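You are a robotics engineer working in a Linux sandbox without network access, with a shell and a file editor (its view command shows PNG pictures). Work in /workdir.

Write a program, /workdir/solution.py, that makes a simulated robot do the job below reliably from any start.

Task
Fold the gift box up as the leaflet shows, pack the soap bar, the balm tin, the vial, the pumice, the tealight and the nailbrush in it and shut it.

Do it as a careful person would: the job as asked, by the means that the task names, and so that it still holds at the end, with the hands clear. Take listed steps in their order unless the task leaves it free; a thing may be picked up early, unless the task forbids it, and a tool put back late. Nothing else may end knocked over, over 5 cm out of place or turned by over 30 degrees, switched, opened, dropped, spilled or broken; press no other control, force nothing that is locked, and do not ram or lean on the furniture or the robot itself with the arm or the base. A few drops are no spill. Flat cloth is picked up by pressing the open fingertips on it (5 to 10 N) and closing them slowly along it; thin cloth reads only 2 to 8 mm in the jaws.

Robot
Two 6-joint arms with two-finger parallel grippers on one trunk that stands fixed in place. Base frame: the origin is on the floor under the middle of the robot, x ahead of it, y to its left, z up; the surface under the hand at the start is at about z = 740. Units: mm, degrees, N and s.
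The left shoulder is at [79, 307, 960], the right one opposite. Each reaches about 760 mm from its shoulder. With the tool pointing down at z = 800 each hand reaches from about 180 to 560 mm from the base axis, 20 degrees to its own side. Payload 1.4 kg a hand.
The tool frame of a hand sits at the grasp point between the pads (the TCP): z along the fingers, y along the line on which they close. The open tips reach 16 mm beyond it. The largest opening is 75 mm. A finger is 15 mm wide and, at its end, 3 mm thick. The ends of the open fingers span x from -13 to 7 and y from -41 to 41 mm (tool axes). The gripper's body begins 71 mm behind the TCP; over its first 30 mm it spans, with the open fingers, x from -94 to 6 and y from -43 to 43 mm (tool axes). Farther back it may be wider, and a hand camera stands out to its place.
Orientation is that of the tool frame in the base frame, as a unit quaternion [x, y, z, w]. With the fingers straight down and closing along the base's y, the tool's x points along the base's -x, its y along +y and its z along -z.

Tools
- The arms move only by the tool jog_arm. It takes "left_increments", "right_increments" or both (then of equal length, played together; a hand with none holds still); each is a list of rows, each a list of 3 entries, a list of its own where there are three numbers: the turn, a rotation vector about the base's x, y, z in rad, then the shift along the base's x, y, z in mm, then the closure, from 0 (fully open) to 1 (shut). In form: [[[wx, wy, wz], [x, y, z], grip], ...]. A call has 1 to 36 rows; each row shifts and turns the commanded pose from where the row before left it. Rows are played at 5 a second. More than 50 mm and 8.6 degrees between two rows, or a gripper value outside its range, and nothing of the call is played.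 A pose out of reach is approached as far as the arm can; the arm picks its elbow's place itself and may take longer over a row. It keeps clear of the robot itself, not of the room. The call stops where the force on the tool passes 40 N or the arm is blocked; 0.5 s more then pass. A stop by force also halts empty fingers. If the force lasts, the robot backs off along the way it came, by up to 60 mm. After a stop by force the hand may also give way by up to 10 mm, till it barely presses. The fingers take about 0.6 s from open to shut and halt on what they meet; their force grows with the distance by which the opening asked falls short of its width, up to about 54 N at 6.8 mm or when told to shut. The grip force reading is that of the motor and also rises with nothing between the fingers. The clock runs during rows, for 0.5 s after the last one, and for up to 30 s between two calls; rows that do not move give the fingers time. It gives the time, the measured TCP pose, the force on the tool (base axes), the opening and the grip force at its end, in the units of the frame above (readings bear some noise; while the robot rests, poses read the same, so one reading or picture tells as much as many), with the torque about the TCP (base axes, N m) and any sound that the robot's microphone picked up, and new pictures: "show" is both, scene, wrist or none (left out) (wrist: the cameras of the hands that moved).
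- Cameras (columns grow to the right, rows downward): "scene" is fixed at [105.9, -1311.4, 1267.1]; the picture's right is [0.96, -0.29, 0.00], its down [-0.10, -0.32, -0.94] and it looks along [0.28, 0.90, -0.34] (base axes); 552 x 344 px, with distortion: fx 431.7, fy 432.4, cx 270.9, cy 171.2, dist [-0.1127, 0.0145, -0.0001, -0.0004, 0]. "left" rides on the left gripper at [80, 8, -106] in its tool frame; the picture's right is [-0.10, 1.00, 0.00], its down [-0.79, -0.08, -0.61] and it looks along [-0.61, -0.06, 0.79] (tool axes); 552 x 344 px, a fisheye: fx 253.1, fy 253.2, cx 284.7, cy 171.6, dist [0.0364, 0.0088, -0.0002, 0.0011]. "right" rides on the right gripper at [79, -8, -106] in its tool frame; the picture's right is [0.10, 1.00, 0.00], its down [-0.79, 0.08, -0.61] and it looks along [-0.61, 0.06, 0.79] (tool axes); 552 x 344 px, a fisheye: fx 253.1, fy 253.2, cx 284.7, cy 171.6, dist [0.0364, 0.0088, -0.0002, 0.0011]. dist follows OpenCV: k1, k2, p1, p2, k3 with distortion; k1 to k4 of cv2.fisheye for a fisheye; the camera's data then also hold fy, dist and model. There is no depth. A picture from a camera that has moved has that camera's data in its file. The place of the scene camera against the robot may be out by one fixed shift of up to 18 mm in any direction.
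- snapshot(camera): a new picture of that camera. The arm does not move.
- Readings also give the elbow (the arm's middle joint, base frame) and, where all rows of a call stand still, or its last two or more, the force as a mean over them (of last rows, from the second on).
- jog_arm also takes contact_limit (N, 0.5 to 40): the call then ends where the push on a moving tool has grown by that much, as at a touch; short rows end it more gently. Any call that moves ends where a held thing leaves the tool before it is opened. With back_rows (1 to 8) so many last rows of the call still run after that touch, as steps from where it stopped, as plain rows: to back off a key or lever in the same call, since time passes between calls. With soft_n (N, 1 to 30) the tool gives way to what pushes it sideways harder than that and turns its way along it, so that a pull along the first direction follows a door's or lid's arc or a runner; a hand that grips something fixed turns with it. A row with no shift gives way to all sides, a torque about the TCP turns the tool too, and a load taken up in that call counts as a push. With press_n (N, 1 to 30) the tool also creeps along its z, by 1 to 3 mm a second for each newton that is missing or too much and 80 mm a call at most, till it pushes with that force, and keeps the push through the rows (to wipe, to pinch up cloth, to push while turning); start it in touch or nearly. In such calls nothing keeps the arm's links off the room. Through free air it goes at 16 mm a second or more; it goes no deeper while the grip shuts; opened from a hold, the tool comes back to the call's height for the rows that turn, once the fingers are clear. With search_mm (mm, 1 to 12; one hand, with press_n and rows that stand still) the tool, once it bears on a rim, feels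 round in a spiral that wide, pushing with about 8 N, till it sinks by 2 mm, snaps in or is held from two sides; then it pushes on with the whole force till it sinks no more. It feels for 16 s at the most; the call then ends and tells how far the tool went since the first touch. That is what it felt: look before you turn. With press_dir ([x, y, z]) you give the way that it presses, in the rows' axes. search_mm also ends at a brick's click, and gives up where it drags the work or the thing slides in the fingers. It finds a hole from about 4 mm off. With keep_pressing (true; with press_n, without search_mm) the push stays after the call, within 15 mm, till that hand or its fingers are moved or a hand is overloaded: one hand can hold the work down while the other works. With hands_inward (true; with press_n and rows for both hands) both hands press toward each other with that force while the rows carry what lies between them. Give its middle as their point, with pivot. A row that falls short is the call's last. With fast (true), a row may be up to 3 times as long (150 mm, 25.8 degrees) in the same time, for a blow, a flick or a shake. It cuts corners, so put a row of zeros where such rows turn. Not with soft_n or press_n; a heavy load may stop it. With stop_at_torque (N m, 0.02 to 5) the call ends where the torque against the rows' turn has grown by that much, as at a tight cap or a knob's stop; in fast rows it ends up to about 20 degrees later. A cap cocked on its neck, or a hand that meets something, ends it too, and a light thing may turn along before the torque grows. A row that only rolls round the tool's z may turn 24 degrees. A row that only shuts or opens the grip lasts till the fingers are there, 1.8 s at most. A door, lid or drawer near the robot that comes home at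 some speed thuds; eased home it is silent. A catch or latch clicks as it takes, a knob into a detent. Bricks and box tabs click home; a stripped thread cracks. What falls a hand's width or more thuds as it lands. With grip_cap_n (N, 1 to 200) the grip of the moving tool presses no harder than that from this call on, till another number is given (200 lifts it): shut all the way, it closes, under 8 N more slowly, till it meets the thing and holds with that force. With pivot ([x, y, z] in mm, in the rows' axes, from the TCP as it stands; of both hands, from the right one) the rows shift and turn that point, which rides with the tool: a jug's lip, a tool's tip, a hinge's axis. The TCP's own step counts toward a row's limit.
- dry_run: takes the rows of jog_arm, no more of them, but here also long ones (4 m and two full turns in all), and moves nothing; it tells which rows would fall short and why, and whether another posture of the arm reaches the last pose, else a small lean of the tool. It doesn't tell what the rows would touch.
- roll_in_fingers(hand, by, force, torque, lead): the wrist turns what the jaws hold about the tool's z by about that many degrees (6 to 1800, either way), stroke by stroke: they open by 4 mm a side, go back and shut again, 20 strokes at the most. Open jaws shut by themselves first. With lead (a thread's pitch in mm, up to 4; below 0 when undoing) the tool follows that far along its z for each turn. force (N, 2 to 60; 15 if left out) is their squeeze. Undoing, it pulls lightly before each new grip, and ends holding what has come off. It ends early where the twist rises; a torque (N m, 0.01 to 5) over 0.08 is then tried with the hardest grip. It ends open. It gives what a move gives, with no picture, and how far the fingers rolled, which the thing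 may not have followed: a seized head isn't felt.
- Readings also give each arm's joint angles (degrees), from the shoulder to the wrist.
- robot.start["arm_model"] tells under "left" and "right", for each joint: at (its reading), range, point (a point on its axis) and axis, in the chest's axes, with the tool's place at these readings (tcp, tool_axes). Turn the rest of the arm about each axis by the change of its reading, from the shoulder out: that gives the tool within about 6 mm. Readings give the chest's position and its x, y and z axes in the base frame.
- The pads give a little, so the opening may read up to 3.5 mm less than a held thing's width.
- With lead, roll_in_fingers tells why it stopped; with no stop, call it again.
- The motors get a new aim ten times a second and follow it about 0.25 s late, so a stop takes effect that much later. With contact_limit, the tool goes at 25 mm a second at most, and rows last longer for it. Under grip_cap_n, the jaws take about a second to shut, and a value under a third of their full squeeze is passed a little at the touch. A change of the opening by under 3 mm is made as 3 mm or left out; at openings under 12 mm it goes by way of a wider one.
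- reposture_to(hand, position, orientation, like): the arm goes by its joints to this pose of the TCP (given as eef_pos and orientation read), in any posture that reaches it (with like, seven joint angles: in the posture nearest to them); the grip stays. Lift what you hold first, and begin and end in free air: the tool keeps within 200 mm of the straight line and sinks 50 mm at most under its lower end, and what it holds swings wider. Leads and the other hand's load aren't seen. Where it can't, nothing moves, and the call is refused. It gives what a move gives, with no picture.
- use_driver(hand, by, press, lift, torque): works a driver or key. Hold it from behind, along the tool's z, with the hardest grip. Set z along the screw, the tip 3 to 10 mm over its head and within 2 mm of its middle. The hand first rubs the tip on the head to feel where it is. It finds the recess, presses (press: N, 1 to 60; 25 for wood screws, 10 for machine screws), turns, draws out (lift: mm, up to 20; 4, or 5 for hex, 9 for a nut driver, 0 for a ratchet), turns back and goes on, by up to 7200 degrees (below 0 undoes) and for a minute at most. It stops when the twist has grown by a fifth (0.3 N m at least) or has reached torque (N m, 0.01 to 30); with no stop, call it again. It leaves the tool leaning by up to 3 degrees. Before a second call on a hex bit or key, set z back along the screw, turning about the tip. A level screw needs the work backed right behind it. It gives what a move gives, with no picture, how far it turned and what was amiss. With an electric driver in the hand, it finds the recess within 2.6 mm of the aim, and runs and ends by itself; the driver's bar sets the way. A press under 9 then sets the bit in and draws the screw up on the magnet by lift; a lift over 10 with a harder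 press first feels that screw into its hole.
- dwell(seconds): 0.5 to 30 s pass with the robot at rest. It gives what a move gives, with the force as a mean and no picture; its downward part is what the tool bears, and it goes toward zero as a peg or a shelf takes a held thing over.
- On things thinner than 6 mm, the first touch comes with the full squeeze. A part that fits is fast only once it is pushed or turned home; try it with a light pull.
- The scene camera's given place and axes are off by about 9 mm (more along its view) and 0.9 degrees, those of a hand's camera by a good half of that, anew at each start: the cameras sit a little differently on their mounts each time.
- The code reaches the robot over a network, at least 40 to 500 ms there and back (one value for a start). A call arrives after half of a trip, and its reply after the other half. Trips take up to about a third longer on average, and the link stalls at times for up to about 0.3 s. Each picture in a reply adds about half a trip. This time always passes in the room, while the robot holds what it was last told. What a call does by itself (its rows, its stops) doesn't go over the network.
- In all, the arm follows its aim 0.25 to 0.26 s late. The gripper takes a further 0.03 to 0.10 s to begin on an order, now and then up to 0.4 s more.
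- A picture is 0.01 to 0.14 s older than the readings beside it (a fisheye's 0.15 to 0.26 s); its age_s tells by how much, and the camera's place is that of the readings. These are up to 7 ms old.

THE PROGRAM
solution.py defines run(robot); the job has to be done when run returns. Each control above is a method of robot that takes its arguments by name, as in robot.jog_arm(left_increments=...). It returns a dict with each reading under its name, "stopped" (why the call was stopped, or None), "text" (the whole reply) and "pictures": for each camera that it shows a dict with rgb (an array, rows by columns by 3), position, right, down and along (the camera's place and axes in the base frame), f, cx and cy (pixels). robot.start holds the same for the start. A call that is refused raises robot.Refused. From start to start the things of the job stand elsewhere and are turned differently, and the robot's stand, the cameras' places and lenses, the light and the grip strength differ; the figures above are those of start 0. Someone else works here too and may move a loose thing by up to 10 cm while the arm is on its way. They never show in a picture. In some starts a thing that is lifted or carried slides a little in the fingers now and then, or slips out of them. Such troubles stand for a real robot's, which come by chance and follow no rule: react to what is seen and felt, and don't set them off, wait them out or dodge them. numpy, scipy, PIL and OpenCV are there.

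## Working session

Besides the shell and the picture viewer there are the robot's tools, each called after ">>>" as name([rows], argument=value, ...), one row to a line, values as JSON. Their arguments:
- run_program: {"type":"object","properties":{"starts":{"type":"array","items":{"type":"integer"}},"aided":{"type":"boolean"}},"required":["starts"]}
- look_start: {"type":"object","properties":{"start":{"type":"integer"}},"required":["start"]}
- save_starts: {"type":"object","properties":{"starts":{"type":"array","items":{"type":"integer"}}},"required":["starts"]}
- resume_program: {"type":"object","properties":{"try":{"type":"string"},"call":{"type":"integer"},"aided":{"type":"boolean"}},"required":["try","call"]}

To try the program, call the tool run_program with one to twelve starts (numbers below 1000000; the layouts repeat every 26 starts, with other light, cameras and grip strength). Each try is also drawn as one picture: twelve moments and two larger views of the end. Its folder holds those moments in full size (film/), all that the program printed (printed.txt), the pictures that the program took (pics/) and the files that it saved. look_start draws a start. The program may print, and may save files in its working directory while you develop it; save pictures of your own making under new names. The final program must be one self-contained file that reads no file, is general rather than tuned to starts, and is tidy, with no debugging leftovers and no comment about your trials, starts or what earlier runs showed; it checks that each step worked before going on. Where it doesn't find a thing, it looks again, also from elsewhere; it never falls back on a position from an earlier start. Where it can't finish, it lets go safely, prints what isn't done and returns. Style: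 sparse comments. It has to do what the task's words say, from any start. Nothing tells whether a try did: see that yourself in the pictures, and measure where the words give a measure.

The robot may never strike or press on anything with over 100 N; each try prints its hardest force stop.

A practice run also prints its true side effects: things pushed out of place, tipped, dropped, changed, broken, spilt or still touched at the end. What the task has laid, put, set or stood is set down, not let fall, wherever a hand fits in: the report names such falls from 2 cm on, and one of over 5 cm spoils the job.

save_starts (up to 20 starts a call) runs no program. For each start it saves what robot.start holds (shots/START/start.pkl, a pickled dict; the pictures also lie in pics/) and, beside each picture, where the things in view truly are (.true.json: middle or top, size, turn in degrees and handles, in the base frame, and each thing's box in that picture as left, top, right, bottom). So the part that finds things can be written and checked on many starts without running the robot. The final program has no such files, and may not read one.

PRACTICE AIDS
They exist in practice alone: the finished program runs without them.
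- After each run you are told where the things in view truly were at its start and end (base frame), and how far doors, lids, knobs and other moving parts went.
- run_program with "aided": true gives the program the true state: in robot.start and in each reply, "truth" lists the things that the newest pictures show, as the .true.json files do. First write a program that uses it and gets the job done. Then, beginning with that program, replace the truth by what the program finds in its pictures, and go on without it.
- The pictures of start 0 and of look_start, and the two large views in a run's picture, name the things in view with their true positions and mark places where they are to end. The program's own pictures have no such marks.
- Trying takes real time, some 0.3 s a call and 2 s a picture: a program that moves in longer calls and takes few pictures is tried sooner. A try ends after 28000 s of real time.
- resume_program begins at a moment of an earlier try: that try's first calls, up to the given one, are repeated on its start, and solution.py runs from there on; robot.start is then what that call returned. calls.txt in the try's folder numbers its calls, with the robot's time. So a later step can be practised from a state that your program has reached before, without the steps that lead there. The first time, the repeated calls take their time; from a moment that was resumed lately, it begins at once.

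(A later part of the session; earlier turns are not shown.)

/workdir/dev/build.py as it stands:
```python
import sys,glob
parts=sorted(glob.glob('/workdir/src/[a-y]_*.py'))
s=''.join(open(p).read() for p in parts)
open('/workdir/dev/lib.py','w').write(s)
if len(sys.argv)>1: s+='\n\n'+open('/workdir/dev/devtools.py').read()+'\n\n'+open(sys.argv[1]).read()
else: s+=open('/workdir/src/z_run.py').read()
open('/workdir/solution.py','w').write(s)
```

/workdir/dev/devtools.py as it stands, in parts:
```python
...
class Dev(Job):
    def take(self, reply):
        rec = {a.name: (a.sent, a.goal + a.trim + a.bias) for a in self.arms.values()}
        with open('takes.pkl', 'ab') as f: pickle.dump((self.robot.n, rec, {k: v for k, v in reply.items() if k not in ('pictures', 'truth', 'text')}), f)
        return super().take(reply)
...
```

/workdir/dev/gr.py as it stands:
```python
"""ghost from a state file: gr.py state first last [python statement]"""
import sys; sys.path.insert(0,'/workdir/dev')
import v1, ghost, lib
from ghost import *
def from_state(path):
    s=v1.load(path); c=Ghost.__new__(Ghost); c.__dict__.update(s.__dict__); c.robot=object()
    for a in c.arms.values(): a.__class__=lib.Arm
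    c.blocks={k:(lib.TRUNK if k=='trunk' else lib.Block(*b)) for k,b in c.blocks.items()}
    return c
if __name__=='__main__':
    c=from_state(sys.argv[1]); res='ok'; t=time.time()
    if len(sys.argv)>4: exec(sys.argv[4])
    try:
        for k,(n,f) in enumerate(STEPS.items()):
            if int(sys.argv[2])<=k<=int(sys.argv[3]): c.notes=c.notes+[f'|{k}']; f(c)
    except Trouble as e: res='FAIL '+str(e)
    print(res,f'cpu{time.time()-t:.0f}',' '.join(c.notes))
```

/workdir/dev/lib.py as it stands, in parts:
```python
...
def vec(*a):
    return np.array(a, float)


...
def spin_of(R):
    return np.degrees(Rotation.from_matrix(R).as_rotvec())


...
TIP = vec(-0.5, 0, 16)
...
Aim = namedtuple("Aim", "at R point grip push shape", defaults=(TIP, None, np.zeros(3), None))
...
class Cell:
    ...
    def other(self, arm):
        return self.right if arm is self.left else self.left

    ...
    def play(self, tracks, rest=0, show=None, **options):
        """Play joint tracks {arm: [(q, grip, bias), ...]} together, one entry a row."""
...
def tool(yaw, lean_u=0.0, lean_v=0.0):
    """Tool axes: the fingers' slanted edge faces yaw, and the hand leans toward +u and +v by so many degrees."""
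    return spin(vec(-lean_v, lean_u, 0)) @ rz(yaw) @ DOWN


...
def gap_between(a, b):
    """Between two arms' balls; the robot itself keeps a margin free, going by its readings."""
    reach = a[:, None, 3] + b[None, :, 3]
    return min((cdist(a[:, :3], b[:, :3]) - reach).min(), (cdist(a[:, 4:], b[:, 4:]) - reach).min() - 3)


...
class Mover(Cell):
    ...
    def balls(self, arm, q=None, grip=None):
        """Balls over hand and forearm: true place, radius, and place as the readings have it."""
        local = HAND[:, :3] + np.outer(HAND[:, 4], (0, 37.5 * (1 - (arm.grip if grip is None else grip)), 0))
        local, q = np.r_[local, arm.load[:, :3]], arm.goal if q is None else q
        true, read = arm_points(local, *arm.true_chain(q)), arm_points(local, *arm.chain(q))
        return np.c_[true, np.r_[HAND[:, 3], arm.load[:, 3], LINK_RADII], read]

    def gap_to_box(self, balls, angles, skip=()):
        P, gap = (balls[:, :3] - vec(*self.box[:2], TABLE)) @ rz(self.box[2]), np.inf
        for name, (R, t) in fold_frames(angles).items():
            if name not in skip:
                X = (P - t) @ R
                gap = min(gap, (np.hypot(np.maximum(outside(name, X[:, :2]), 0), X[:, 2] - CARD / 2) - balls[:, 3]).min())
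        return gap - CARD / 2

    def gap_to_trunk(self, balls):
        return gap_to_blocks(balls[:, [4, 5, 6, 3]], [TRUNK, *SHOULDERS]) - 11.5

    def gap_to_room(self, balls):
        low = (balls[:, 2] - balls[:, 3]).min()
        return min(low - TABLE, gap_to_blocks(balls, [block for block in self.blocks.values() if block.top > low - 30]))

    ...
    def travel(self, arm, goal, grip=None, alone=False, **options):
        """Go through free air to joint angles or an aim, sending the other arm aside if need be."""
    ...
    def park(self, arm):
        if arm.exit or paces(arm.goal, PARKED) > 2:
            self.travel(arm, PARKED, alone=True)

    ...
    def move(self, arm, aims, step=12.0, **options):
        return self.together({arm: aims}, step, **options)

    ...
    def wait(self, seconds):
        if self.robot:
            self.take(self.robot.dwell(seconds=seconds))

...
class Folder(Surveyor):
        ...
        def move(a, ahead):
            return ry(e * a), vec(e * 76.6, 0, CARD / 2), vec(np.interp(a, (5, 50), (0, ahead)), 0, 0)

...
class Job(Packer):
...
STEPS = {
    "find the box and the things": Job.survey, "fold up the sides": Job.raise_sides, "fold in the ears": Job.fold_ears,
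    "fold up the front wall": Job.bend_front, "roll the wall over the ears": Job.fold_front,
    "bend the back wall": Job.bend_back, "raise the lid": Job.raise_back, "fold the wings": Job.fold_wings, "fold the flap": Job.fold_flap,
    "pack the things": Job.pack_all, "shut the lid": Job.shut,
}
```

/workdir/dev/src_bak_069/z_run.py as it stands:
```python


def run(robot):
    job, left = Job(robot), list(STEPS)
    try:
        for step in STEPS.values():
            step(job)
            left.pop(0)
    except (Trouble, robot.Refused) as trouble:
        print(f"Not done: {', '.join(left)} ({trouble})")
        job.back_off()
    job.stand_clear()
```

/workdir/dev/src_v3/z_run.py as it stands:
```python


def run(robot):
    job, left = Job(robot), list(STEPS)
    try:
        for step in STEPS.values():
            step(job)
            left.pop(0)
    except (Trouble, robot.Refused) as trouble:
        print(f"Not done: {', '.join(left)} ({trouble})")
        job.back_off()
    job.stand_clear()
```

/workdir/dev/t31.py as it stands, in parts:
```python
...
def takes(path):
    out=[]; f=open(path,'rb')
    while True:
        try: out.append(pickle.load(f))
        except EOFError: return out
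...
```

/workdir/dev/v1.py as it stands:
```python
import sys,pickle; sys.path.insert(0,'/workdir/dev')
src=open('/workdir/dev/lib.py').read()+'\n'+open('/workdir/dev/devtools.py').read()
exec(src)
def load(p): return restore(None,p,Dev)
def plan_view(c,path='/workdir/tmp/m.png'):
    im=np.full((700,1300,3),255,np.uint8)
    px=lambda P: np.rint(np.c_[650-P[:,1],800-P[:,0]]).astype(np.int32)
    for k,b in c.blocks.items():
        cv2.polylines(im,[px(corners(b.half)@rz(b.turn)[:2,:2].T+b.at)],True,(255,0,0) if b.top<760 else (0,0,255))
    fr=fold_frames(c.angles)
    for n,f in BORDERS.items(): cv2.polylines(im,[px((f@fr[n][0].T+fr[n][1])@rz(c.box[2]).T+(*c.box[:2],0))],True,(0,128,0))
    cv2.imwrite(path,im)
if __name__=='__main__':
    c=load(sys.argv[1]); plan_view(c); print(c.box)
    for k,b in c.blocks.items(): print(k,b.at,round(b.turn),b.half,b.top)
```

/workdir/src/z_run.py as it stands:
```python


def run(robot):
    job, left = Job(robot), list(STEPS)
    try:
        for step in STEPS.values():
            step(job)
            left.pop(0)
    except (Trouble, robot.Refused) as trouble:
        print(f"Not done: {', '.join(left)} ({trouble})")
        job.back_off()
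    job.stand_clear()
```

View /workdir/tmp/m.png

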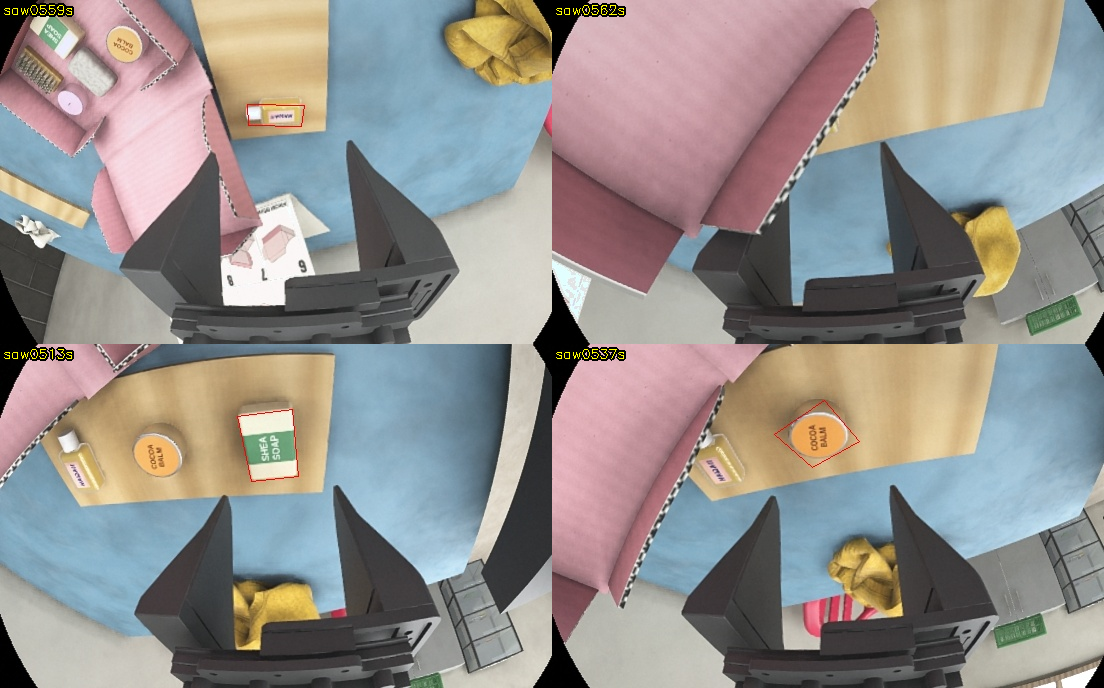

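```bash
cd /workdir && python dev/build.py && cat > dev/t40.py <<'E'
import sys; sys.path.insert(0,'/workdir/dev')
from gr import *
np.set_printoptions(precision=1,suppress=True,linewidth=170)
c=from_state('/workdir/runs/071_start133/03.state')
orig=Job.way
def way(self,arm,goal,grip):
    t=time.time(); p=orig(self,arm,goal,grip)
    if self.robot is not None:
        others=self.balls(self.other(arm))
        def gap(q):
            b=self.balls(arm,q,grip); return vec(self.gap_to_room(b),self.gap_to_box(b,self.angles),gap_between(b,others),self.gap_to_trunk(b))
        print(arm.name,'from',arm.goal,gap(arm.goal),'to',goal,gap(goal),'grip',grip,'ok' if p else 'NONE',round(time.time()-t,1))
    return p
Job.way=way
try: STEPS[list(STEPS)[4]](c)
except Trouble as e: print(e)
print(c.notes)
E
OMP_NUM_THREADS=1 python dev/t40.py 2>&1 | head -30
```

```text
left from [ 46.5  42.2  67.   74.3  88.4 -32.1] [135.3 102.5 204.2 125.8] to [ 60.6  24.6 109.   55.5  77.7 -27.2] [-17.7  15.3 242.1 -24.5] grip 0.0 NONE 5.1
left from [ 46.5  42.2  67.   74.3  88.4 -32.1] [135.3 102.5 204.2 125.8] to [ 60.6  24.6 109.   55.5  77.7 -27.2] [-17.7  15.3 242.1 -24.5] grip 0.0 NONE 5.0
left from [ 46.5  42.2  67.   74.3  88.4 -32.1] [135.3 102.5 204.2 125.8] to [ 45.2  38.3  65.2  80.   88.4 -33.3] [172.4 128.  217.6 125.3] grip 0.0 ok 0.0
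left from [ 45.2  38.3  65.2  80.   88.4 -33.3] [172.4 128.  217.6 125.3] to [ 60.6  24.6 109.   55.5  77.7 -27.2] [-17.7  15.3 242.1 -24.5] grip 0.0 NONE 4.9
left from [ 45.2  38.3  65.2  80.   88.4 -33.3] [172.4 128.  217.6 125.3] to [ 60.6  24.6 109.   55.5  77.7 -27.2] [-17.7  15.3 242.1 -24.5] grip 0.0 NONE 3.8
left from [ 45.2  38.3  65.2  80.   88.4 -33.3] [172.4 128.  217.6 125.3] to [ 45.2  38.3  65.2  80.   88.4 -33.3] [172.4 128.  217.6 125.3] grip 0.0 ok 0.0
left from [ 45.2  38.3  65.2  80.   88.4 -33.3] [172.4 128.  217.6 125.3] to [ 60.6  24.6 109.   55.5  77.7 -27.2] [-17.7  15.3 242.1 -24.5] grip 0.0 NONE 4.0
left from [ 45.2  38.3  65.2  80.   88.4 -33.3] [172.4 128.  217.6 125.3] to [ 60.6  24.6 109.   55.5  77.7 -27.2] [-17.7  15.3 242.1 -24.5] grip 0.0 NONE 3.7
left from [ 45.2  38.3  65.2  80.   88.4 -33.3] [172.4 128.  217.6 125.3] to [ 45.2  38.3  65.2  80.   88.4 -33.3] [172.4 128.  217.6 125.3] grip 0.0 ok 0.0
left from [ 45.2  38.3  65.2  80.   88.4 -33.3] [172.4 128.  217.6 125.3] to [ 60.6  24.6 109.   55.5  77.7 -27.2] [-17.7  15.3 242.1 -24.5] grip 0.0 NONE 4.0
left from [ 45.2  38.3  65.2  80.   88.4 -33.3] [172.4 128.  217.6 125.3] to [ 60.6  24.6 109.   55.5  77.7 -27.2] [-17.7  15.3 242.1 -24.5] grip 0.0 NONE 4.0
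left from [ 45.2  38.3  65.2  80.   88.4 -33.3] [172.4 128.  217.6 125.3] to [ 45.2  38.3  65.2  80.   88.4 -33.3] [172.4 128.  217.6 125.3] grip 0.0 ok 0.0
the left hand finds no clear way
['l8', '!the left hand finds no clear way', 'l8', '!the left hand finds no clear way', 'l8', '!the left hand finds no clear way', 'l8', '!the left hand finds no clear way']
```

```bash
cd /workdir && for s in 109 111 128 123 28 115; do echo "#### $s"; sed -n '/===== 10/,$p' runs/071_start$s/log.txt | cut -c1-150 | grep -v CHECKP | grep -v '^cpu' | head -32; done
```

```text
#### 109
===== 10 shut the lid
 plan right [30, 15] None 21
 plan left [0, -30, 55] None 11
hold front t1215 c534 l tip[-73,28,22] lag[-0,-2,0] P[-0.3,2.1,1.6] w8.7 box[343.0,-2.0,0.0] 
on t1219 c537 r tip[226,-32,129] lag[4,-2,0] P[-2.5,-0.6,1.2] w59.7 box[344.0,-2.0,0.0] 
drawn t1226 c538 r tip[39,-32,182] lag[-3,-2,-9] P[-3.2,-1.3,-0.6] w59.7 lid=24
over t1240 c542 r tip[-30,-31,98] lag[2,-1,-1] P[-1.6,-0.5,-0.4] w59.7 box[343.0,-3.0,0.0] top=83 lid=66 wingR=87
   >> 544 stopped in row 4 (right hand): the held thing left the tool; the commanded pose is now the measured one
pinched t1245 c545 r tip[-36,-32,96] lag[-4,-2,-2] P[-0.1,-0.2,-1.0] w17.9 box[344.0,-3.0,0.0] flap=124 lid=68
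low -4 t1248 c547 r tip[-44,-32,71] lag[-4,-2,-4] P[0.8,0.1,-1.6] w17.9 flap=120 lid=80
170 2.5 -2 t1250 c548 r tip[-42,-31,71] lag[-2,-1,-2] P[-0.8,-0.1,-1.2] w34.2 flap=96
171 2.5 -2 t1252 c549 r tip[-40,-30,69] lag[0,-0,-2] P[-0.7,0.1,-1.5] w59.7 flap=94 lid=83
176 3 -3 t1254 c550 r tip[-41,-30,58] lag[0,-0,-3] P[-0.8,-0.2,-1.1] w59.7 flap=91 lid=88
180 5 -6 t1255 c551 r tip[-43,-31,46] lag[-1,-1,-6] P[-0.6,-0.2,-1.9] w59.7 flap=89 lid=91
180 14 -9 t1256 c552 r tip[-45,-30,44] lag[-3,-0,-9] P[-0.6,-0.4,-10.4] w59.7 
off t1266 c554 r tip[-39,-30,113] lag[-1,1,-1] P[-0.7,0.4,0.9] w59.7 
 saw 557 right 336,-2,-0 d-8.0,0.5,-0.2 n230 0.82 back=87±0.4(90) lid=90±0.5(92)
#### 111
===== 10 shut the lid
 plan right [30, 15] None 21
 plan left [0, -30, 55] None 11
hold front t1178 c523 l tip[-73,31,21] lag[1,1,-0] P[-1.8,2.3,2.2] w8.7 box[347.0,-2.0,0.0] z743.0 tilt1 
on t1182 c526 r tip[224,-29,128] lag[-0,1,1] P[-1.3,-0.5,-0.6] w60.0 box[346.0,-2.0,0.0] 
drawn t1189 c527 r tip[39,-30,181] lag[-7,-0,-9] P[2.3,-0.3,-3.4] w60.0 lid=30
over t1204 c531 r tip[-36,-30,97] lag[-4,-0,-2] P[0.8,-0.9,-2.8] w60.0 box[342.0,-4.0,-1.0] lid=66 wingR=87
pinched t1206 c533 r tip[-38,-30,96] lag[-6,-0,-3] P[0.7,-0.3,-1.4] w18.6 flap=136
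   >> 534 stopped in row 4 (right hand): the held thing left the tool; the commanded pose is now the measured one
low -5 t1211 c536 r tip[-45,-30,70] lag[-5,0,-5] P[0.7,-0.3,-0.8] w18.6 box[347.0,-3.0,-1.0] flap=126 lid=80
170 2.5 -3 t1213 c537 r tip[-42,-29,70] lag[-3,1,-3] P[-0.9,-0.4,-0.4] w34.2 flap=96
171 2.5 -5 t1215 c538 r tip[-42,-29,66] lag[-2,1,-5] P[-0.8,-0.3,0.1] w60.0 box[347.0,-3.0,-2.0] lid=82
176 3 -6 t1216 c539 r tip[-43,-28,55] lag[-2,2,-6] P[-0.6,-0.6,-0.1] w60.0 box[347.0,-4.0,-2.0] flap=92 lid=88
180 5 -6 t1218 c540 r tip[-44,-29,46] lag[-2,1,-6] P[-0.6,-0.4,-1.1] w60.0 flap=89 lid=92
180 14 -9 t1219 c541 r tip[-45,-28,43] lag[-3,2,-9] P[-0.9,-0.5,-8.9] w60.0 box[346.0,-4.0,-2.0] 
off t1229 c543 r tip[-42,-28,111] lag[-4,2,-4] P[-0.2,0.1,1.2] w60.0 
 saw 546 right 335,-4,-3 d-11.2,0.2,-0.6 n241 0.86 back=90±0.4(90) lid=106±0.3(92)
#### 128
===== 10 shut the lid
 plan right [30, 15] None 22
 plan left [0, -30, 55] None 9
hold front t1318 c579 l tip[-74,32,19] lag[-0,2,-3] P[-2.1,4.5,4.7] w8.7 box[340.0,-43.0,0.0] z743.0 tilt1 
on t1322 c582 r tip[216,-31,135] lag[0,-1,-2] P[-1.1,0.0,0.1] w60.0 
drawn t1330 c583 r tip[36,-35,172] lag[-8,-5,-19] P[-1.6,-0.5,0.2] w60.0 box[339.0,-43.0,1.0] lid=24
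over t1344 c587 r tip[-33,-31,98] lag[-1,-1,-1] P[0.6,-0.5,-3.0] w60.0 box[331.0,-45.0,-2.0] lid=64 wingR=87
pinched t1347 c589 r tip[-31,-30,102] lag[0,-0,3] P[-0.1,0.1,-3.0] w19.5 box[333.0,-45.0,-2.0] flap=144
low 3 t1351 c591 r tip[-38,-31,78] lag[2,-1,3] P[0.3,0.0,-3.6] w19.2 box[334.0,-45.0,-2.0] lid=79
170 2.5 -4 t1353 c592 r tip[-41,-29,69] lag[-1,1,-4] P[-1.4,-0.2,-0.1] w34.2 box[336.0,-45.0,-2.0] flap=97
171 2.5 -3 t1354 c593 r tip[-40,-30,68] lag[1,0,-3] P[-1.4,-0.0,0.4] w59.7 lid=81
176 3 -3 t1356 c594 r tip[-41,-29,58] lag[0,1,-3] P[-1.0,-0.3,-0.1] w59.7 flap=94 lid=86
180 5 -6 t1357 c595 r tip[-42,-29,47] lag[-0,1,-6] P[-0.9,-0.3,-1.1] w59.7 flap=89 lid=91
180 14 -8 t1359 c596 r tip[-44,-30,44] lag[-3,-0,-8] P[-0.8,-0.1,-9.7] w59.7 
off t1369 c598 r tip[-39,-30,113] lag[-1,0,-2] P[-0.9,0.5,1.9] w59.7 
 saw 601 right 335,-48,-2 d-1.1,-2.5,-0.1 n212 0.84 back=90±0.6(90) lid=87±0.7(92)
#### 123
===== 10 shut the lid
 plan left [30, 15] None 25
 plan right [0, -30, 55] None 11
hold front t1288 c553 r tip[-74,-30,21] lag[0,-0,-1] P[0.2,0.6,-0.8] w8.8 box[345.0,3.0,0.0] z743.0 tilt1 
on t1292 c556 l tip[206,34,146] lag[2,3,-1] P[-2.0,0.1,0.6] w59.8 box[345.0,3.0,0.0] z743.0 tilt1 
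drawn t1299 c557 l tip[38,33,184] lag[-3,3,-7] P[-1.5,0.6,-1.9] w59.8 box[344.0,3.0,0.0] z742.0 tilt1 lid=23
over t1314 c561 l tip[-32,32,98] lag[-1,2,-1] P[-0.4,0.7,-2.3] w59.8 box[341.0,5.0,1.0] inner=88 lid=65 wingL=87
   >> 563 stopped in row 4 (left hand): the held thing left the tool; the commanded pose is now the measured one
pinched t1319 c564 l tip[-37,31,96] lag[-6,1,-2] P[0.8,-0.1,-1.1] w17.5 box[343.0,5.0,1.0] flap=134 lid=68
low -4 t1322 c566 l tip[-43,31,71] lag[-4,1,-4] P[-0.1,0.1,-0.7] w17.5 box[343.0,5.0,0.0] lid=83
170 2.5 -3 t1324 c567 l tip[-41,31,70] lag[-2,1,-3] P[-0.6,-0.1,-1.7] w33.9 flap=94
171 2.5 -2 t1326 c568 l tip[-39,30,69] lag[2,0,-2] P[-1.0,-0.2,-1.4] w60.5 
176 3 -3 t1328 c569 l tip[-40,30,58] lag[1,-0,-3] P[-0.8,0.0,-1.2] w60.5 flap=91 lid=88
180 5 -7 t1329 c570 l tip[-43,32,45] lag[-1,2,-7] P[-1.0,0.2,-1.3] w60.5 flap=88 lid=92
180 14 -9 t1331 c571 l tip[-45,31,44] lag[-3,1,-9] P[-0.9,0.2,-10.0] w60.5 
off t1341 c573 l tip[-40,29,114] lag[-2,-1,-1] P[-0.7,-0.2,0.6] w60.5 
 saw 576 left 338,4,-0 d-5.0,-0.5,-0.1 n210 0.82 back=91±0.4(90) lid=86±0.5(92)
#### 28
===== 10 shut the lid
 plan left [30, 15] None 22
 plan right [0, -45, 45] None 12
hold front t1374 c609 r tip[-75,-47,19] lag[-2,-2,-3] P[0.1,0.5,-1.5] w8.8 box[337.0,3.0,-1.0] inner=94
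on t1379 c612 l tip[226,33,127] lag[3,2,-1] P[-4.1,0.6,0.7] w59.8 
drawn t1386 c613 l tip[37,35,174] lag[-6,5,-16] P[-0.9,0.9,-3.3] w59.8 lid=25
over t1402 c617 l tip[-33,33,95] lag[-1,3,-4] P[-0.6,0.9,-2.8] w59.8 box[330.0,4.0,1.0] top=85 lid=66 wingL=87
pinched t1405 c619 l tip[-33,32,96] lag[-1,2,-3] P[-1.4,0.6,-1.6] w19.6 box[333.0,4.0,1.0] flap=139 lid=70
low -2 t1408 c621 l tip[-40,32,73] lag[-0,2,-2] P[0.1,1.1,-4.6] w19.2 lid=83
170 2.5 -5 t1410 c622 l tip[-41,32,68] lag[-1,2,-5] P[-1.8,0.5,-1.4] w34.3 box[334.0,4.0,1.0] flap=95
171 2.5 -4 t1412 c623 l tip[-39,32,67] lag[2,2,-4] P[-2.2,0.1,-0.4] w59.8 flap=94
176 3 -6 t1414 c624 l tip[-40,32,55] lag[1,2,-6] P[-2.1,0.4,0.1] w59.8 flap=91 lid=88
180 5 -7 t1415 c625 l tip[-42,31,45] lag[0,1,-7] P[-2.0,0.5,-1.3] w59.8 flap=88 lid=92
180 14 -8 t1417 c626 l tip[-43,31,44] lag[-1,1,-8] P[-1.5,0.5,-10.5] w59.8 
off t1427 c628 l tip[-39,32,111] lag[-1,2,-4] P[-2.1,-0.3,1.9] w59.8 
 saw 631 left 337,5,1 d2.7,0.5,-0.1 n219 0.80 back=90±0.4(90) lid=88±0.5(92)
#### 115
===== 10 shut the lid
 plan right [30, 15] None 24
 plan left [0, -30, 55] None 11
hold front t1409 c557 l tip[-74,29,23] lag[-0,-1,1] P[-1.4,2.8,3.3] w8.6 box[352.0,-6.0,-1.0] z743.0 tilt1 
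on t1414 c560 r tip[209,-32,140] lag[-0,-2,-2] P[-1.3,-0.3,0.3] w59.7 box[352.0,-6.0,-1.0] z742.0 tilt1 
drawn t1421 c561 r tip[41,-35,174] lag[-7,-5,-17] P[-1.0,-0.4,-0.0] w59.7 box[352.0,-6.0,-1.0] z742.0 tilt1 lid=27
over t1437 c565 r tip[-34,-32,97] lag[-2,-2,-1] P[-0.2,-0.5,-1.8] w59.7 box[343.0,-7.0,-4.0] lid=65 wingR=87
pinched t1440 c567 r tip[-32,-32,102] lag[-0,-2,3] P[-0.1,0.5,-3.4] w19.1 box[344.0,-7.0,-4.0] flap=143 lid=67
   >> 568 stopped in row 4 (right hand): the held thing left the tool; the commanded pose is now the measured one
low -10 t1448 c570 r tip[-44,-27,65] lag[-4,3,-10] P[-1.5,-0.8,2.5] w19.5 box[352.0,-4.0,-3.0] flap=132 lid=83
170 2.5 -14 t1450 c571 r tip[-46,-27,58] lag[-6,3,-14] P[-1.9,-0.7,5.3] w34.3 box[342.0,-4.0,-4.0] flap=90 lid=89
171 2.5 -19 t1452 c572 r tip[-48,-28,52] lag[-7,2,-19] P[-1.0,-0.5,7.7] w59.4 box[314.0,-2.0,-2.0] lid=91
176 3 -10 t1453 c573 r tip[-47,-27,50] lag[-6,3,-10] P[0.3,-0.6,2.1] w59.4 flap=88
180 5 -3 t1455 c574 r tip[-48,-27,49] lag[-6,3,-3] P[1.5,-0.4,-3.4] w59.4 
180 14 -6 t1457 c575 r tip[-50,-26,47] lag[-8,4,-6] P[0.7,-0.2,-10.0] w59.1 
off t1467 c577 r tip[-50,-30,97] lag[-12,-0,-18] P[-0.1,0.1,9.0] w59.7 lid=93
 saw 580 right 307,-4,-2 d-6.8,-2.1,0.0 n206 0.89 back=88±0.7(88) lid=87±0.8(93)
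```

```bash
cd /workdir && cat > dev/t41.py <<'E'
import sys,pickle; sys.path.insert(0,'/workdir/dev')
from lib import *
np.set_printoptions(precision=1,suppress=True,linewidth=170)
f=open(f'/workdir/runs/{sys.argv[1]}/takes.pkl','rb'); h=sys.argv[2]; lo,hi=map(int,sys.argv[3:5])
while True:
    try: n,rec,r=pickle.load(f)
    except EOFError: break
    if lo<=n<=hi:
        (p,R),q=rec[h]; pm=np.array(r[h+'_eef_pos']); Rm=Rotation.from_quat(r[h+'_orientation']).as_matrix()
        print(n,'t',r['time'],'sent',p,'meas',pm,'d',pm-p,'dR',spin_of(Rm@R.T),'w',r[h+'_grip_width'],'F',np.array(r[h+'_contact_force']),r['stopped'])
E
python dev/t41.py 071_start115 right 563 580; echo; python dev/t41.py 071_start109 right 540 556; sed -n 560,572p runs/071_start115/calls.txt | cut -c1-250
```

```text
560 1414.0 s jog_arm
561 1421.4 s jog_arm
562 1423.7 s jog_arm
563 1425.8 s jog_arm
564 1429.9 s jog_arm
565 1436.9 s jog_arm
566 1438.6 s jog_arm
567 1440.3 s jog_arm
568 1442.7 s jog_arm
569 1445.4 s jog_arm
570 1447.5 s jog_arm
571 1449.6 s jog_arm
572 1451.5 s jog_armTraceback (most recent call last):
  File "/workdir/dev/t41.py", line 4, in <module>
    f=open(f'/workdir/runs/{sys.argv[1]}/takes.pkl','rb'); h=sys.argv[2]; lo,hi=map(int,sys.argv[3:5])
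FileNotFoundError: [Errno 2] No such file or directory: '/workdir/runs/071_start115/takes.pkl'
Traceback (most recent call last):
  File "/workdir/dev/t41.py", line 4, in <module>
    f=open(f'/workdir/runs/{sys.argv[1]}/takes.pkl','rb'); h=sys.argv[2]; lo,hi=map(int,sys.argv[3:5])
FileNotFoundError: [Errno 2] No such file or directory: '/workdir/runs/071_start109/takes.pkl'
```

```bash
cd /workdir && cat > dev/e38.py <<'E'
FROM='/workdir/runs/071_start115/09.state'
UPTO=0
def after(c):
    arm=c.right; R0=c.robot
    def show(tag,r):
        pm=np.array(r['right_eef_pos']); Rm=Rotation.from_quat(r['right_orientation']).as_matrix()
        print(tag,'t',r['time'],'d',pm-arm.sent[0],'dR',spin_of(Rm@arm.sent[1].T),'F',np.array(r['right_contact_force']),r['stopped'],'w',r['right_grip_width'])
    def repo():
        r=R0.reposture_to(hand='right',position=arm.sent[0].tolist(),orientation=Rotation.from_matrix(arm.sent[1]).as_quat().tolist(),like=c.reply['right_joint angles'])
        return r
    c.park(c.left)
    R=tool(0,-10,0)
    c.travel(arm,Aim(vec(-20,-170,90),R,TIP,0.5)); c.wait(1); show('free',c.reply)
    r=R0.jog_arm(right_increments=[[[0.03,0.02,0],[10,-10,-15],0.5]]+[[[0,0,0],[0,0,0],0.5]]*2); c.take(r); show('corrupt',r)
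    r=repo(); c.take(r); show('repo',r); print([l for l in r['text'].split('\n') if not l.startswith(('left_','right_','chest','truth'))])
    r=c.play({arm:[]},rest=3); show('rest',r)
    c.move(arm,[Aim(vec(-20,-170,60),R,TIP,0.5)],rest=2); show('moved',c.reply)
    c.move(arm,[Aim(vec(-20,-170,90),R,TIP,0.5)],rest=2); show('back',c.reply)
    r=repo(); c.take(r); show('repo same',r)
    r=c.play({arm:[]},rest=3); show('rest',r)
    r=R0.dry_run(right_increments=[[[0,0,0],[900,0,0],0.5]]); print(r['text'][:600])
    c.move(arm,[Aim(vec(-20,-170,10),R,TIP,1.0),Aim(vec(-20,-170,0),R,TIP,1.0,vec(0,0,-4))],rest=2); show('press',c.reply)
    try:
        r=repo(); c.take(r); show('repo contact',r); print([l for l in r['text'].split('\n') if not l.startswith(('left_','right_','chest','truth'))])
    except R0.Refused as e: print('refused',e)
    r=c.play({arm:[]},rest=3); show('rest',r)
    c.move(arm,[Aim(vec(-20,-170,90),R,TIP,0.5)],rest=2); show('back',c.reply)
E
python dev/build.py dev/e38.py
```

```text
(no output)
```

>>> resume_program(try="071_start115", call=550, aided=true)

```text
start 115: the program ran to its end; ended at 1418 s after 16 calls; force stops 0; side effects: none; picture: runs/073_start115/film.png
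truly, at the start (base frame, mm): gift box middle [430.0, -66.0, 741.0], turned -105.0 degrees; soap bar middle [539.0, 185.0, 757.0], turned 95.0 degrees; gift box inside top [432.0, -67.0, 743.0], turned -105.0 degrees; balm tin middle [454.0, 184.0, 757.0], turned 81.0 degrees; vial middle [370.0, 183.0, 757.0], turned 88.0 degrees; pumice middle [585.0, -356.0, 757.0], turned -56.0 degrees; tealight middle [522.0, -413.0, 756.0], turned -48.0 degrees; nailbrush middle [459.0, -470.0, 757.0], turned -42.0 degrees; yellow t-shirt middle [542.0, 481.0, 773.0], its own corners (two of the hem, then the upper outer ends) [[557.0, 525.0, 741.0], [562.0, 470.0, 741.0], [561.0, 382.0, 741.0], [491.0, 526.0, 741.0]], the middle of its top edge [540.0, 451.0, 797.0], 19% lying open; soap board middle [454.0, 184.0, 744.0], turned 91.0 degrees; brush board middle [522.0, -413.0, 744.0], turned -48.0 degrees; gift box left front ear middle [364.0, 87.0, 741.0], turned to -0.0 degrees (shut 90.0, open 0.0); gift box right front ear middle [298.0, -167.0, 741.0], turned to -0.0 degrees (shut 90.0, open 0.0); gift box right side middle [397.0, -193.0, 741.0], turned to 0.0 degrees (shut 90.0, open 0.0); muslin middle [554.0, -653.0, 754.0], its own corners [[544.0, -583.0, 741.0], [490.0, -628.0, 741.0], [584.0, -691.0, 767.0], [629.0, -621.0, 741.0]], 22% lying open; gift box left side middle [464.0, 61.0, 741.0], turned to 0.0 degrees (shut 90.0, open 0.0)
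truly, at the end (base frame, mm): gift box middle [351.0, -6.0, 741.0], turned -91.0 degrees; soap bar middle [316.0, 2.0, 752.0], turned 179.0 degrees; gift box inside top [353.0, -6.0, 743.0], turned -91.0 degrees; balm tin middle [381.0, 56.0, 752.0], turned -165.0 degrees; vial middle [323.0, 51.0, 752.0], turned 178.0 degrees; pumice middle [381.0, -14.0, 752.0], turned -2.0 degrees; tealight middle [383.0, -70.0, 751.0], turned 72.0 degrees; nailbrush middle [324.0, -64.0, 752.0], turned -1.0 degrees; brush board middle [522.0, -413.0, 744.0], turned -48.0 degrees; yellow t-shirt middle [542.0, 481.0, 773.0], its own corners (two of the hem, then the upper outer ends) [[557.0, 525.0, 741.0], [562.0, 470.0, 741.0], [561.0, 382.0, 741.0], [491.0, 526.0, 741.0]], the middle of its top edge [540.0, 451.0, 797.0], 19% lying open; gift box right lid wing middle [497.0, -112.0, 840.0], turned to 85.2 degrees (shut 90.0, open 0.0); soap board middle [455.0, 184.0, 744.0], turned 91.0 degrees; gift box right side middle [349.0, -113.0, 766.0], turned to 89.2 degrees (shut 90.0, open 0.0); gift box left lid wing middle [502.0, 95.0, 840.0], turned to 84.8 degrees (shut 90.0, open 0.0); gift box left side middle [353.0, 101.0, 766.0], turned to 89.2 degrees (shut 90.0, open 0.0); gift box right front ear middle [276.0, -82.0, 766.0], turned to 89.6 degrees (shut 90.0, open 0.0)
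truly, parts that move: gift box left front ear turns from 90 (shut) to 0 (open) degrees: -0 at the start, -27 to 147.4 on the way, 89.6 at the end; gift box right front ear turns from 90 (shut) to 0 (open) degrees: -0 at the start, -29 to 147 on the way, 89.6 at the end; gift box right side turns from 90 (shut) to 0 (open) degrees: 0 at the start, 0 to 147.1 on the way, 89.2 at the end; gift box left side turns from 90 (shut) to 0 (open) degrees: 0 at the start, 0 to 145.9 on the way, 89.2 at the end; gift box inner wall turns from 90 (shut) to 0 (open) degrees: -0 at the start, -0 to 108.9 on the way, 89.8 at the end; gift box wall top turns from 90 (shut) to 0 (open) degrees: -0 at the start, -0 to 98.4 on the way, 89.4 at the end; gift box front wall turns from 90 (shut) to 0 (open) degrees: -0 at the start, -0 to 90.6 on the way, 89.4 at the end; gift box right back ear turns from 90 (shut) to 0 (open) degrees: 0 at the start, -29 to 154 on the way, 89.7 at the end
free t 1395.3 d [-0.2 -1.2  2.6] dR [ 0.3 -0.3 -0.1] F [ 1.3  0.5 -0.1] None w 37.6
corrupt t 1396.8 d [  9.2 -12.2 -12.5] dR [ 1.6  0.8 -0.3] F [0.1 0.7 0.8] None w 37.6
repo t 1397.9 d [-1.5 -1.2 -2.8] dR [-0.1  0.6 -0.2] F [-2.7 -2.8 -1.4] None w 37.6
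['time: 1397.9']
rest t 1399.4 d [-1.5 -0.9 -2.8] dR [ 0.   0.6 -0. ] F [-0.1 -1.  -0.5] None w 37.6
moved t 1401.3 d [0.9 0.  2.1] dR [ 0.3  0.1 -0. ] F [-0.1 -0.4  0.4] None w 37.6
back t 1403.2 d [-1.5  0.2 -2.7] dR [-0.1  0.5 -0. ] F [ 0.8 -0.9 -1.2] None w 37.6
repo same t 1404.3 d [-1.5  0.2 -2.7] dR [-0.1  0.5 -0. ] F [ 0.6  0.  -0.4] None w 37.6
rest t 1405.8 d [-1.5  0.3 -2.6] dR [-0.1  0.5 -0. ] F [ 0.8  0.7 -1.1] None w 37.6
right hand would fall short: row 1 (row 1: the arm can't take that pose from this posture; short by 655.0 mm and 0.0 degrees; no clear posture reaches the last pose from here)
press t 1409.1 d [4.1 1.6 6.9] dR [ 0.4 -0.7  0.1] F [-1.6 -0.1 10.6] None w 0.0
repo contact t 1410.2 d [4.  1.9 7.1] dR [ 0.4 -0.7  0.1] F [-0.8  0.2  6.9] None w 0.0
['time: 1410.2']
rest t 1411.7 d [4.  1.8 7. ] dR [ 0.4 -0.7  0.1] F [-0.8  0.9  7.1] None w 0.0
back t 1414.6 d [-0.6 -0.4 -2.5] dR [-0.3  0.4 -0.1] F [-0.6  0.  -0.4] None w 38.0
```

```bash
cd /workdir && for s in 138 104 120; do echo "#### $s"; sed -n '/===== 10/,$p' runs/071_start$s/log.txt | cut -c1-170 | grep -v CHECKP | grep -v '^cpu' | head -44; done
```

```text
#### 138
===== 10 shut the lid
 plan right [30, 15] None 18
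 plan left [0, -45, 45] None 12
hold front t1648 c645 l tip[-75,48,19] lag[-1,3,-3] P[-0.1,0.3,-0.8] w8.7 box[324.0,-36.0,-1.0] z742.0 tilt1 inner=92
on t1654 c648 r tip[208,-35,138] lag[1,-5,-5] P[-2.2,-0.0,1.9] w59.4 box[323.0,-35.0,-1.0] z742.0 tilt1 
drawn t1661 c649 r tip[45,-37,172] lag[-5,-7,-18] P[-4.3,-0.6,2.0] w59.7 box[323.0,-35.0,-1.0] z742.0 tilt1 lid=27
over t1678 c653 r tip[-27,-34,100] lag[4,-4,1] P[-2.6,0.1,-0.3] w60.3 box[319.0,-36.0,-2.0] flap=74 lid=63 wingR=87
pinched t1681 c655 r tip[-3,-32,122] lag[29,-2,24] P[-6.2,1.5,-6.4] w40.3 box[321.0,-34.0,-3.0] flap=116 lid=53 wingR=85
low 37 t1686 c657 r tip[-10,-31,112] lag[29,-1,37] P[-4.9,1.2,-10.6] w34.2 box[320.0,-34.0,-4.0] flap=127 lid=60
   >> 658 stopped in row 8 (right hand): the held thing left the tool; the commanded pose is now the measured one
over t1692 c660 r tip[-30,-30,98] lag[2,0,-0] P[-1.6,-0.0,0.1] w60.6 box[315.0,-34.0,-4.0] flap=89 lid=63 wingR=87
pinched t1695 c662 r tip[-29,-31,103] lag[2,-1,4] P[-0.1,0.5,-4.4] w21.2 box[313.0,-34.0,-4.0] flap=149 lid=65
low 9 t1700 c664 r tip[-36,-32,84] lag[4,-2,9] P[1.8,0.4,-6.7] w19.1 box[315.0,-35.0,-4.0] flap=152 lid=76
   >> 665 stopped in row 7 (right hand): the held thing left the tool; the commanded pose is now the measured one
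over t1705 c667 r tip[-32,-31,98] lag[-0,-1,-1] P[-0.7,-0.0,-0.7] w60.6 box[316.0,-35.0,-3.0] flap=90 lid=65
pinched t1709 c669 r tip[-33,-31,100] lag[-1,-1,1] P[0.6,0.3,-3.4] w20.0 flap=142 lid=70
low 3 t1713 c671 r tip[-39,-33,78] lag[1,-3,3] P[1.0,0.5,-4.1] w19.1 box[320.0,-36.0,-2.0] lid=80
170 2.5 -3 t1715 c672 r tip[-42,-32,70] lag[-2,-2,-3] P[-0.9,0.1,-0.7] w33.6 flap=97
171 2.5 -3 t1717 c673 r tip[-40,-31,68] lag[0,-1,-3] P[-1.1,0.1,-0.5] w60.3 lid=82
176 3 -3 t1719 c674 r tip[-42,-31,58] lag[-0,-1,-3] P[-0.8,0.0,-1.1] w60.3 flap=93 lid=86
180 5 -4 t1721 c675 r tip[-44,-31,48] lag[-2,-1,-4] P[-0.6,0.0,-1.7] w60.6 flap=90 lid=91
180 14 -7 t1723 c676 r tip[-45,-32,45] lag[-3,-2,-7] P[-0.6,-0.1,-10.4] w60.6 box[320.0,-36.0,-3.0] 
off t1734 c678 r tip[-38,-30,114] lag[-0,0,-1] P[-0.9,0.6,1.4] w60.3 lid=89
 saw 681 right 324,-37,-3 d4.0,-1.3,0.4 n239 0.88 back=87±0.4(87) lid=90±0.5(89)
#### 104
===== 10 shut the lid
 plan right [30, 15] None 23
 plan left [0, -45, 45] None 14
hold front t1581 c744 l tip[-64,37,24] lag[10,-8,3] P[-3.2,7.8,6.5] w8.7 box[359.0,-7.0,-1.0] z745.0 tilt3 
on t1585 c747 r tip[210,-29,152] lag[4,1,8] P[-1.4,-0.3,-1.6] w59.9 box[358.0,-6.0,-1.0] z744.0 tilt2 
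drawn t1592 c748 r tip[35,-35,169] lag[-12,-5,-21] P[2.7,0.3,-1.9] w59.6 box[358.0,-6.0,-1.0] z744.0 tilt2 lid=30
over t1607 c752 r tip[-10,-27,130] lag[22,3,31] P[-0.0,0.4,-11.9] w60.2 box[339.0,-6.0,-6.0] lid=41 wingR=80
pinched t1610 c754 r tip[-10,-24,125] lag[22,6,26] P[-1.1,0.1,-11.0] w41.2 box[331.0,-4.0,-8.0] flap=86 lid=33 back=90
low 40 t1613 c756 r tip[-17,-22,115] lag[22,8,40] P[1.5,0.4,-12.5] w38.4 box[331.0,-3.0,-8.0] flap=92 lid=42
over t1617 c758 r tip[-19,-24,117] lag[13,6,18] P[0.1,-0.1,-7.4] w60.5 box[316.0,-4.0,-4.0] flap=75
pinched t1621 c760 r tip[-14,-23,119] lag[18,7,20] P[-1.3,-0.2,-7.7] w37.0 box[309.0,0.0,-6.0] lid=28 flap=95 bearR=90
low 31 t1624 c762 r tip[-24,-21,106] lag[16,9,31] P[2.8,-0.2,-12.3] w36.7 lid=45 back=86
over t1628 c764 r tip[-27,-25,105] lag[4,5,6] P[-0.1,-0.7,-4.0] w60.2 box[295.0,-3.0,-3.0] lid=41 flap=75 wingR=78
pinched t1632 c766 r tip[-20,-25,110] lag[11,5,11] P[-1.0,-0.3,-6.0] w34.4 box[290.0,-1.0,-4.0] lid=26 flap=90 back=90
low 23 t1635 c768 r tip[-28,-25,98] lag[11,5,23] P[2.5,-0.2,-10.8] w34.4 box[288.0,-1.0,-4.0] lid=48 back=82
TROUBLE the flap catches on the front wall t1639 c770 box[277.0,-6.0,0.0] lid=39 flap=77 back=90
 saw 775 right 347,-4,-1 d88.1,1.7,2.9 n90 0.25 back=82±1.5(45) lid=23±1.8(22)
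 saw 778 right 347,-4,-1 d88.1,1.7,2.9 n80 0.34 back=82±2.7(45) lid=23±2.5(22)
 saw 781 right 324,-10,-4 d64.8,-3.8,0.2 n279 0.58 back=79±0.7(45) lid=1±0.9(22)
 plan left [-20, 5] None 2
TROUBLE the left hand has no room for its next move t1660 c781 box[259.0,-6.0,-4.0] flap=75 lid=22 bearR=87 back=45
 saw 784 right 324,-10,-4 d64.8,-3.8,0.2 n154 0.39 back=79±1.7(45) lid=1±1.8(22)
 saw 787 right 324,-10,-4 d64.8,-3.8,0.2 n90 0.55 back=79±2.1(45) lid=1±2.3(22)
 saw 790 right 324,-10,-4 d64.8,-3.8,0.2 n204 0.58 back=79±1.8(45) lid=1±2.2(22)
 saw 806 right 332,-4,0 d73.0,2.0,4.0 n158 0.41 back=79±1.8(45) lid=1±1.8(22)
 saw 809 right 259,-3,-5 d0.1,3.0,-1.2 n98 0.64 back=51±1.2(45) lid=16±1.3(22)
TROUBLE there is no place on the table where the hands have room t1711 c809 
 saw 814 right 258,-5,-4 d-0.5,1.4,0.0 n274 0.91 back=46±0.8(45) lid=21±1.0(22)
TROUBLE there is no place on the table where the hands have room t1750 c814 
 saw 817 right 259,-5,-4 d0.0,0.9,-0.0 n273 0.94 back=45±0.8(45) lid=22±1.0(22)
Traceback (most recent call last):
  File "solution.py", line 2363, in run
    STEPS[names[k]](c); dump(c, f'{k:02d}')
    ~~~~~~~~~~~~~~~^^^
  File "solution.py", line 2209, in shut
    self.repeat(partial(self.where_room, 340, self.with_either(Job.shut_lid), self.look_at_lid, 4),
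    ~~~~~~~~~~~^^^^^^^^^^^^^^^^^^^^^^^^^^^^^^^^^^^^^^^^^^^^^^^^^^^^^^^^^^^^^^^^^^^^^^^^^^^^^^^^^^^^
  File "solution.py", line 2132, in repeat
    raise trouble or Trouble("it did not come out as it should")
  File "solution.py", line 2117, in attempt
    act()
    ~~~^^
#### 120
===== 10 shut the lid
 plan left [30, 15] None 26
 plan right [0, -30, 55] None 11
hold front t1343 c625 r tip[-74,-28,22] lag[-1,2,0] P[-0.2,-2.3,2.3] w8.8 box[351.0,2.0,-1.0] 
on t1347 c628 l tip[206,35,138] lag[3,5,-10] P[-7.5,1.7,4.0] w59.6 box[350.0,2.0,-2.0] 
drawn t1354 c629 l tip[41,37,166] lag[-3,7,-24] P[-9.4,2.8,1.3] w59.8 lid=30
over t1369 c633 l tip[-22,32,101] lag[10,2,2] P[-4.8,1.1,-1.8] w60.9 box[346.0,2.0,0.0] flap=70 top=87 lid=60 wingL=87
pinched t1372 c635 l tip[0,27,121] lag[32,-3,23] P[-8.4,0.5,-7.0] w41.4 box[345.0,-3.0,3.0] flap=109 lid=52 wingL=85
low 36 t1376 c637 l tip[-6,24,111] lag[33,-6,36] P[-8.1,1.1,-10.2] w37.0 box[344.0,-4.0,4.0] flap=118 lid=59
over t1380 c639 l tip[-19,27,104] lag[13,-3,5] P[-5.9,1.4,-1.3] w61.2 box[338.0,-3.0,2.0] flap=74 lid=55 wingL=87
pinched t1382 c641 l tip[0,24,119] lag[32,-6,21] P[-8.6,0.8,-4.8] w39.6 box[334.0,-7.0,5.0] flap=108 lid=47 wingL=85 back=78
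low 31 t1386 c643 l tip[-9,22,106] lag[31,-8,31] P[-8.4,1.8,-8.6] w37.0 box[334.0,-8.0,5.0] flap=113 lid=58
over t1390 c645 l tip[-18,29,104] lag[14,-1,6] P[-6.5,1.2,-0.3] w60.5 box[323.0,-4.0,2.0] flap=75 lid=51
pinched t1393 c647 l tip[-4,25,114] lag[28,-5,16] P[-8.5,0.8,-2.1] w37.4 box[318.0,-10.0,4.0] lid=42 flap=106
low 26 t1397 c649 l tip[-12,23,101] lag[28,-7,26] P[-8.5,1.6,-6.2] w36.1 lid=58 flap=108 back=74
TROUBLE the flap catches on the front wall t1401 c651 box[304.0,-6.0,0.0] lid=51 flap=76
 saw 656 left 347,2,-1 d53.2,5.1,-5.0 n264 0.66 back=86±2.0(47) lid=19±2.9(30)
 saw 659 left 292,-2,4 d-1.6,0.9,0.2 n262 0.73 back=61±2.1(47) lid=12±2.8(30)
 plan left [0, -10] None 6
hold sideL t1429 c665 l tip[0,106,18] lag[0,-1,-0] P[-1.0,-0.9,2.3] w2.2 box[294.0,-1.0,4.0] 
hold sideR t1429 c665 r tip[-4,-106,15] lag[-4,1,-3] P[0.8,-0.6,-0.6] w2.2 
 saw 675 right 339,-1,-0 d-5.0,-2.4,-0.0 n266 0.93 back=48±0.9(46) lid=27±1.0(29)
 plan left [30, 15] None 29
 plan right [0, -30, 55] None 9
hold front t1461 c680 r tip[-74,-29,22] lag[-0,1,1] P[-0.2,-1.4,1.0] w8.8 box[342.0,1.0,0.0] lid=29
on t1466 c683 l tip[152,35,169] lag[4,5,-8] P[-7.7,2.1,4.1] w60.3 
drawn t1471 c684 l tip[25,37,165] lag[-0,7,-17] P[-8.1,2.9,-0.2] w60.3 lid=47
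over t1485 c688 l tip[-20,29,102] lag[12,-1,4] P[-4.3,0.9,-1.9] w60.1 box[340.0,-1.0,1.0] flap=78 lid=60 wingL=87
pinched t1488 c690 l tip[-1,26,121] lag[31,-4,23] P[-8.0,0.8,-7.4] w40.0 box[338.0,-3.0,3.0] flap=115 lid=52 wingL=85
low 36 t1491 c692 l tip[-6,24,111] lag[33,-6,36] P[-8.3,1.6,-10.5] w34.8 box[336.0,-4.0,4.0] flap=125 lid=59
over t1495 c694 l tip[-18,27,104] lag[13,-3,5] P[-6.1,1.7,-1.0] w61.4 box[329.0,-2.0,2.0] flap=77 lid=55 wingL=87
pinched t1498 c696 l tip[2,24,120] lag[34,-6,22] P[-8.8,0.8,-5.1] w38.1 box[324.0,-7.0,5.0] flap=114 lid=46 wingL=85 back=78
low 31 t1502 c698 l tip[-11,22,106] lag[29,-8,31] P[-7.0,2.0,-9.7] w36.7 box[323.0,-8.0,5.0] flap=115 lid=58
over t1506 c700 l tip[-19,26,105] lag[13,-4,6] P[-5.3,1.5,-1.8] w60.1 box[312.0,-6.0,3.0] flap=79 lid=52
pinched t1509 c702 l tip[-4,24,115] lag[28,-6,16] P[-8.2,1.3,-2.7] w37.0 box[307.0,-10.0,5.0] lid=43 flap=109
low 27 t1513 c704 l tip[-13,22,102] lag[27,-8,27] P[-7.1,1.7,-7.1] w35.4 box[307.0,-11.0,6.0] lid=58 flap=111 bearL=90 back=75
TROUBLE the flap catches on the front wall t1517 c706 box[294.0,-6.0,1.0] lid=53 flap=77
 saw 713 right 339,-1,-0 d57.0,-0.4,-6.0 n268 0.68 back=81±2.2(47) lid=35±3.0(31)
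 saw 716 right 322,4,6 d39.7,5.3,0.1 n209 0.68 back=84±0.4(47) lid=37±2.4(31)
 plan left [15, 15] None 15
on t1551 c720 l tip[14,19,169] lag[5,4,-6] P[-6.7,3.6,-0.7] w60.1 box[282.0,-1.0,6.0] lid=31 bearL=88 back=47
drawn t1552 c721 l tip[14,19,169] lag[5,4,-6] P[-6.7,3.6,-0.7] w60.1 
over t1557 c722 l tip[-32,20,88] lag[-0,5,-11] P[-3.6,1.4,2.7] w60.1 
pinched t1560 c724 l tip[-31,21,88] lag[1,6,-11] P[-4.7,0.5,5.0] w17.8 
```

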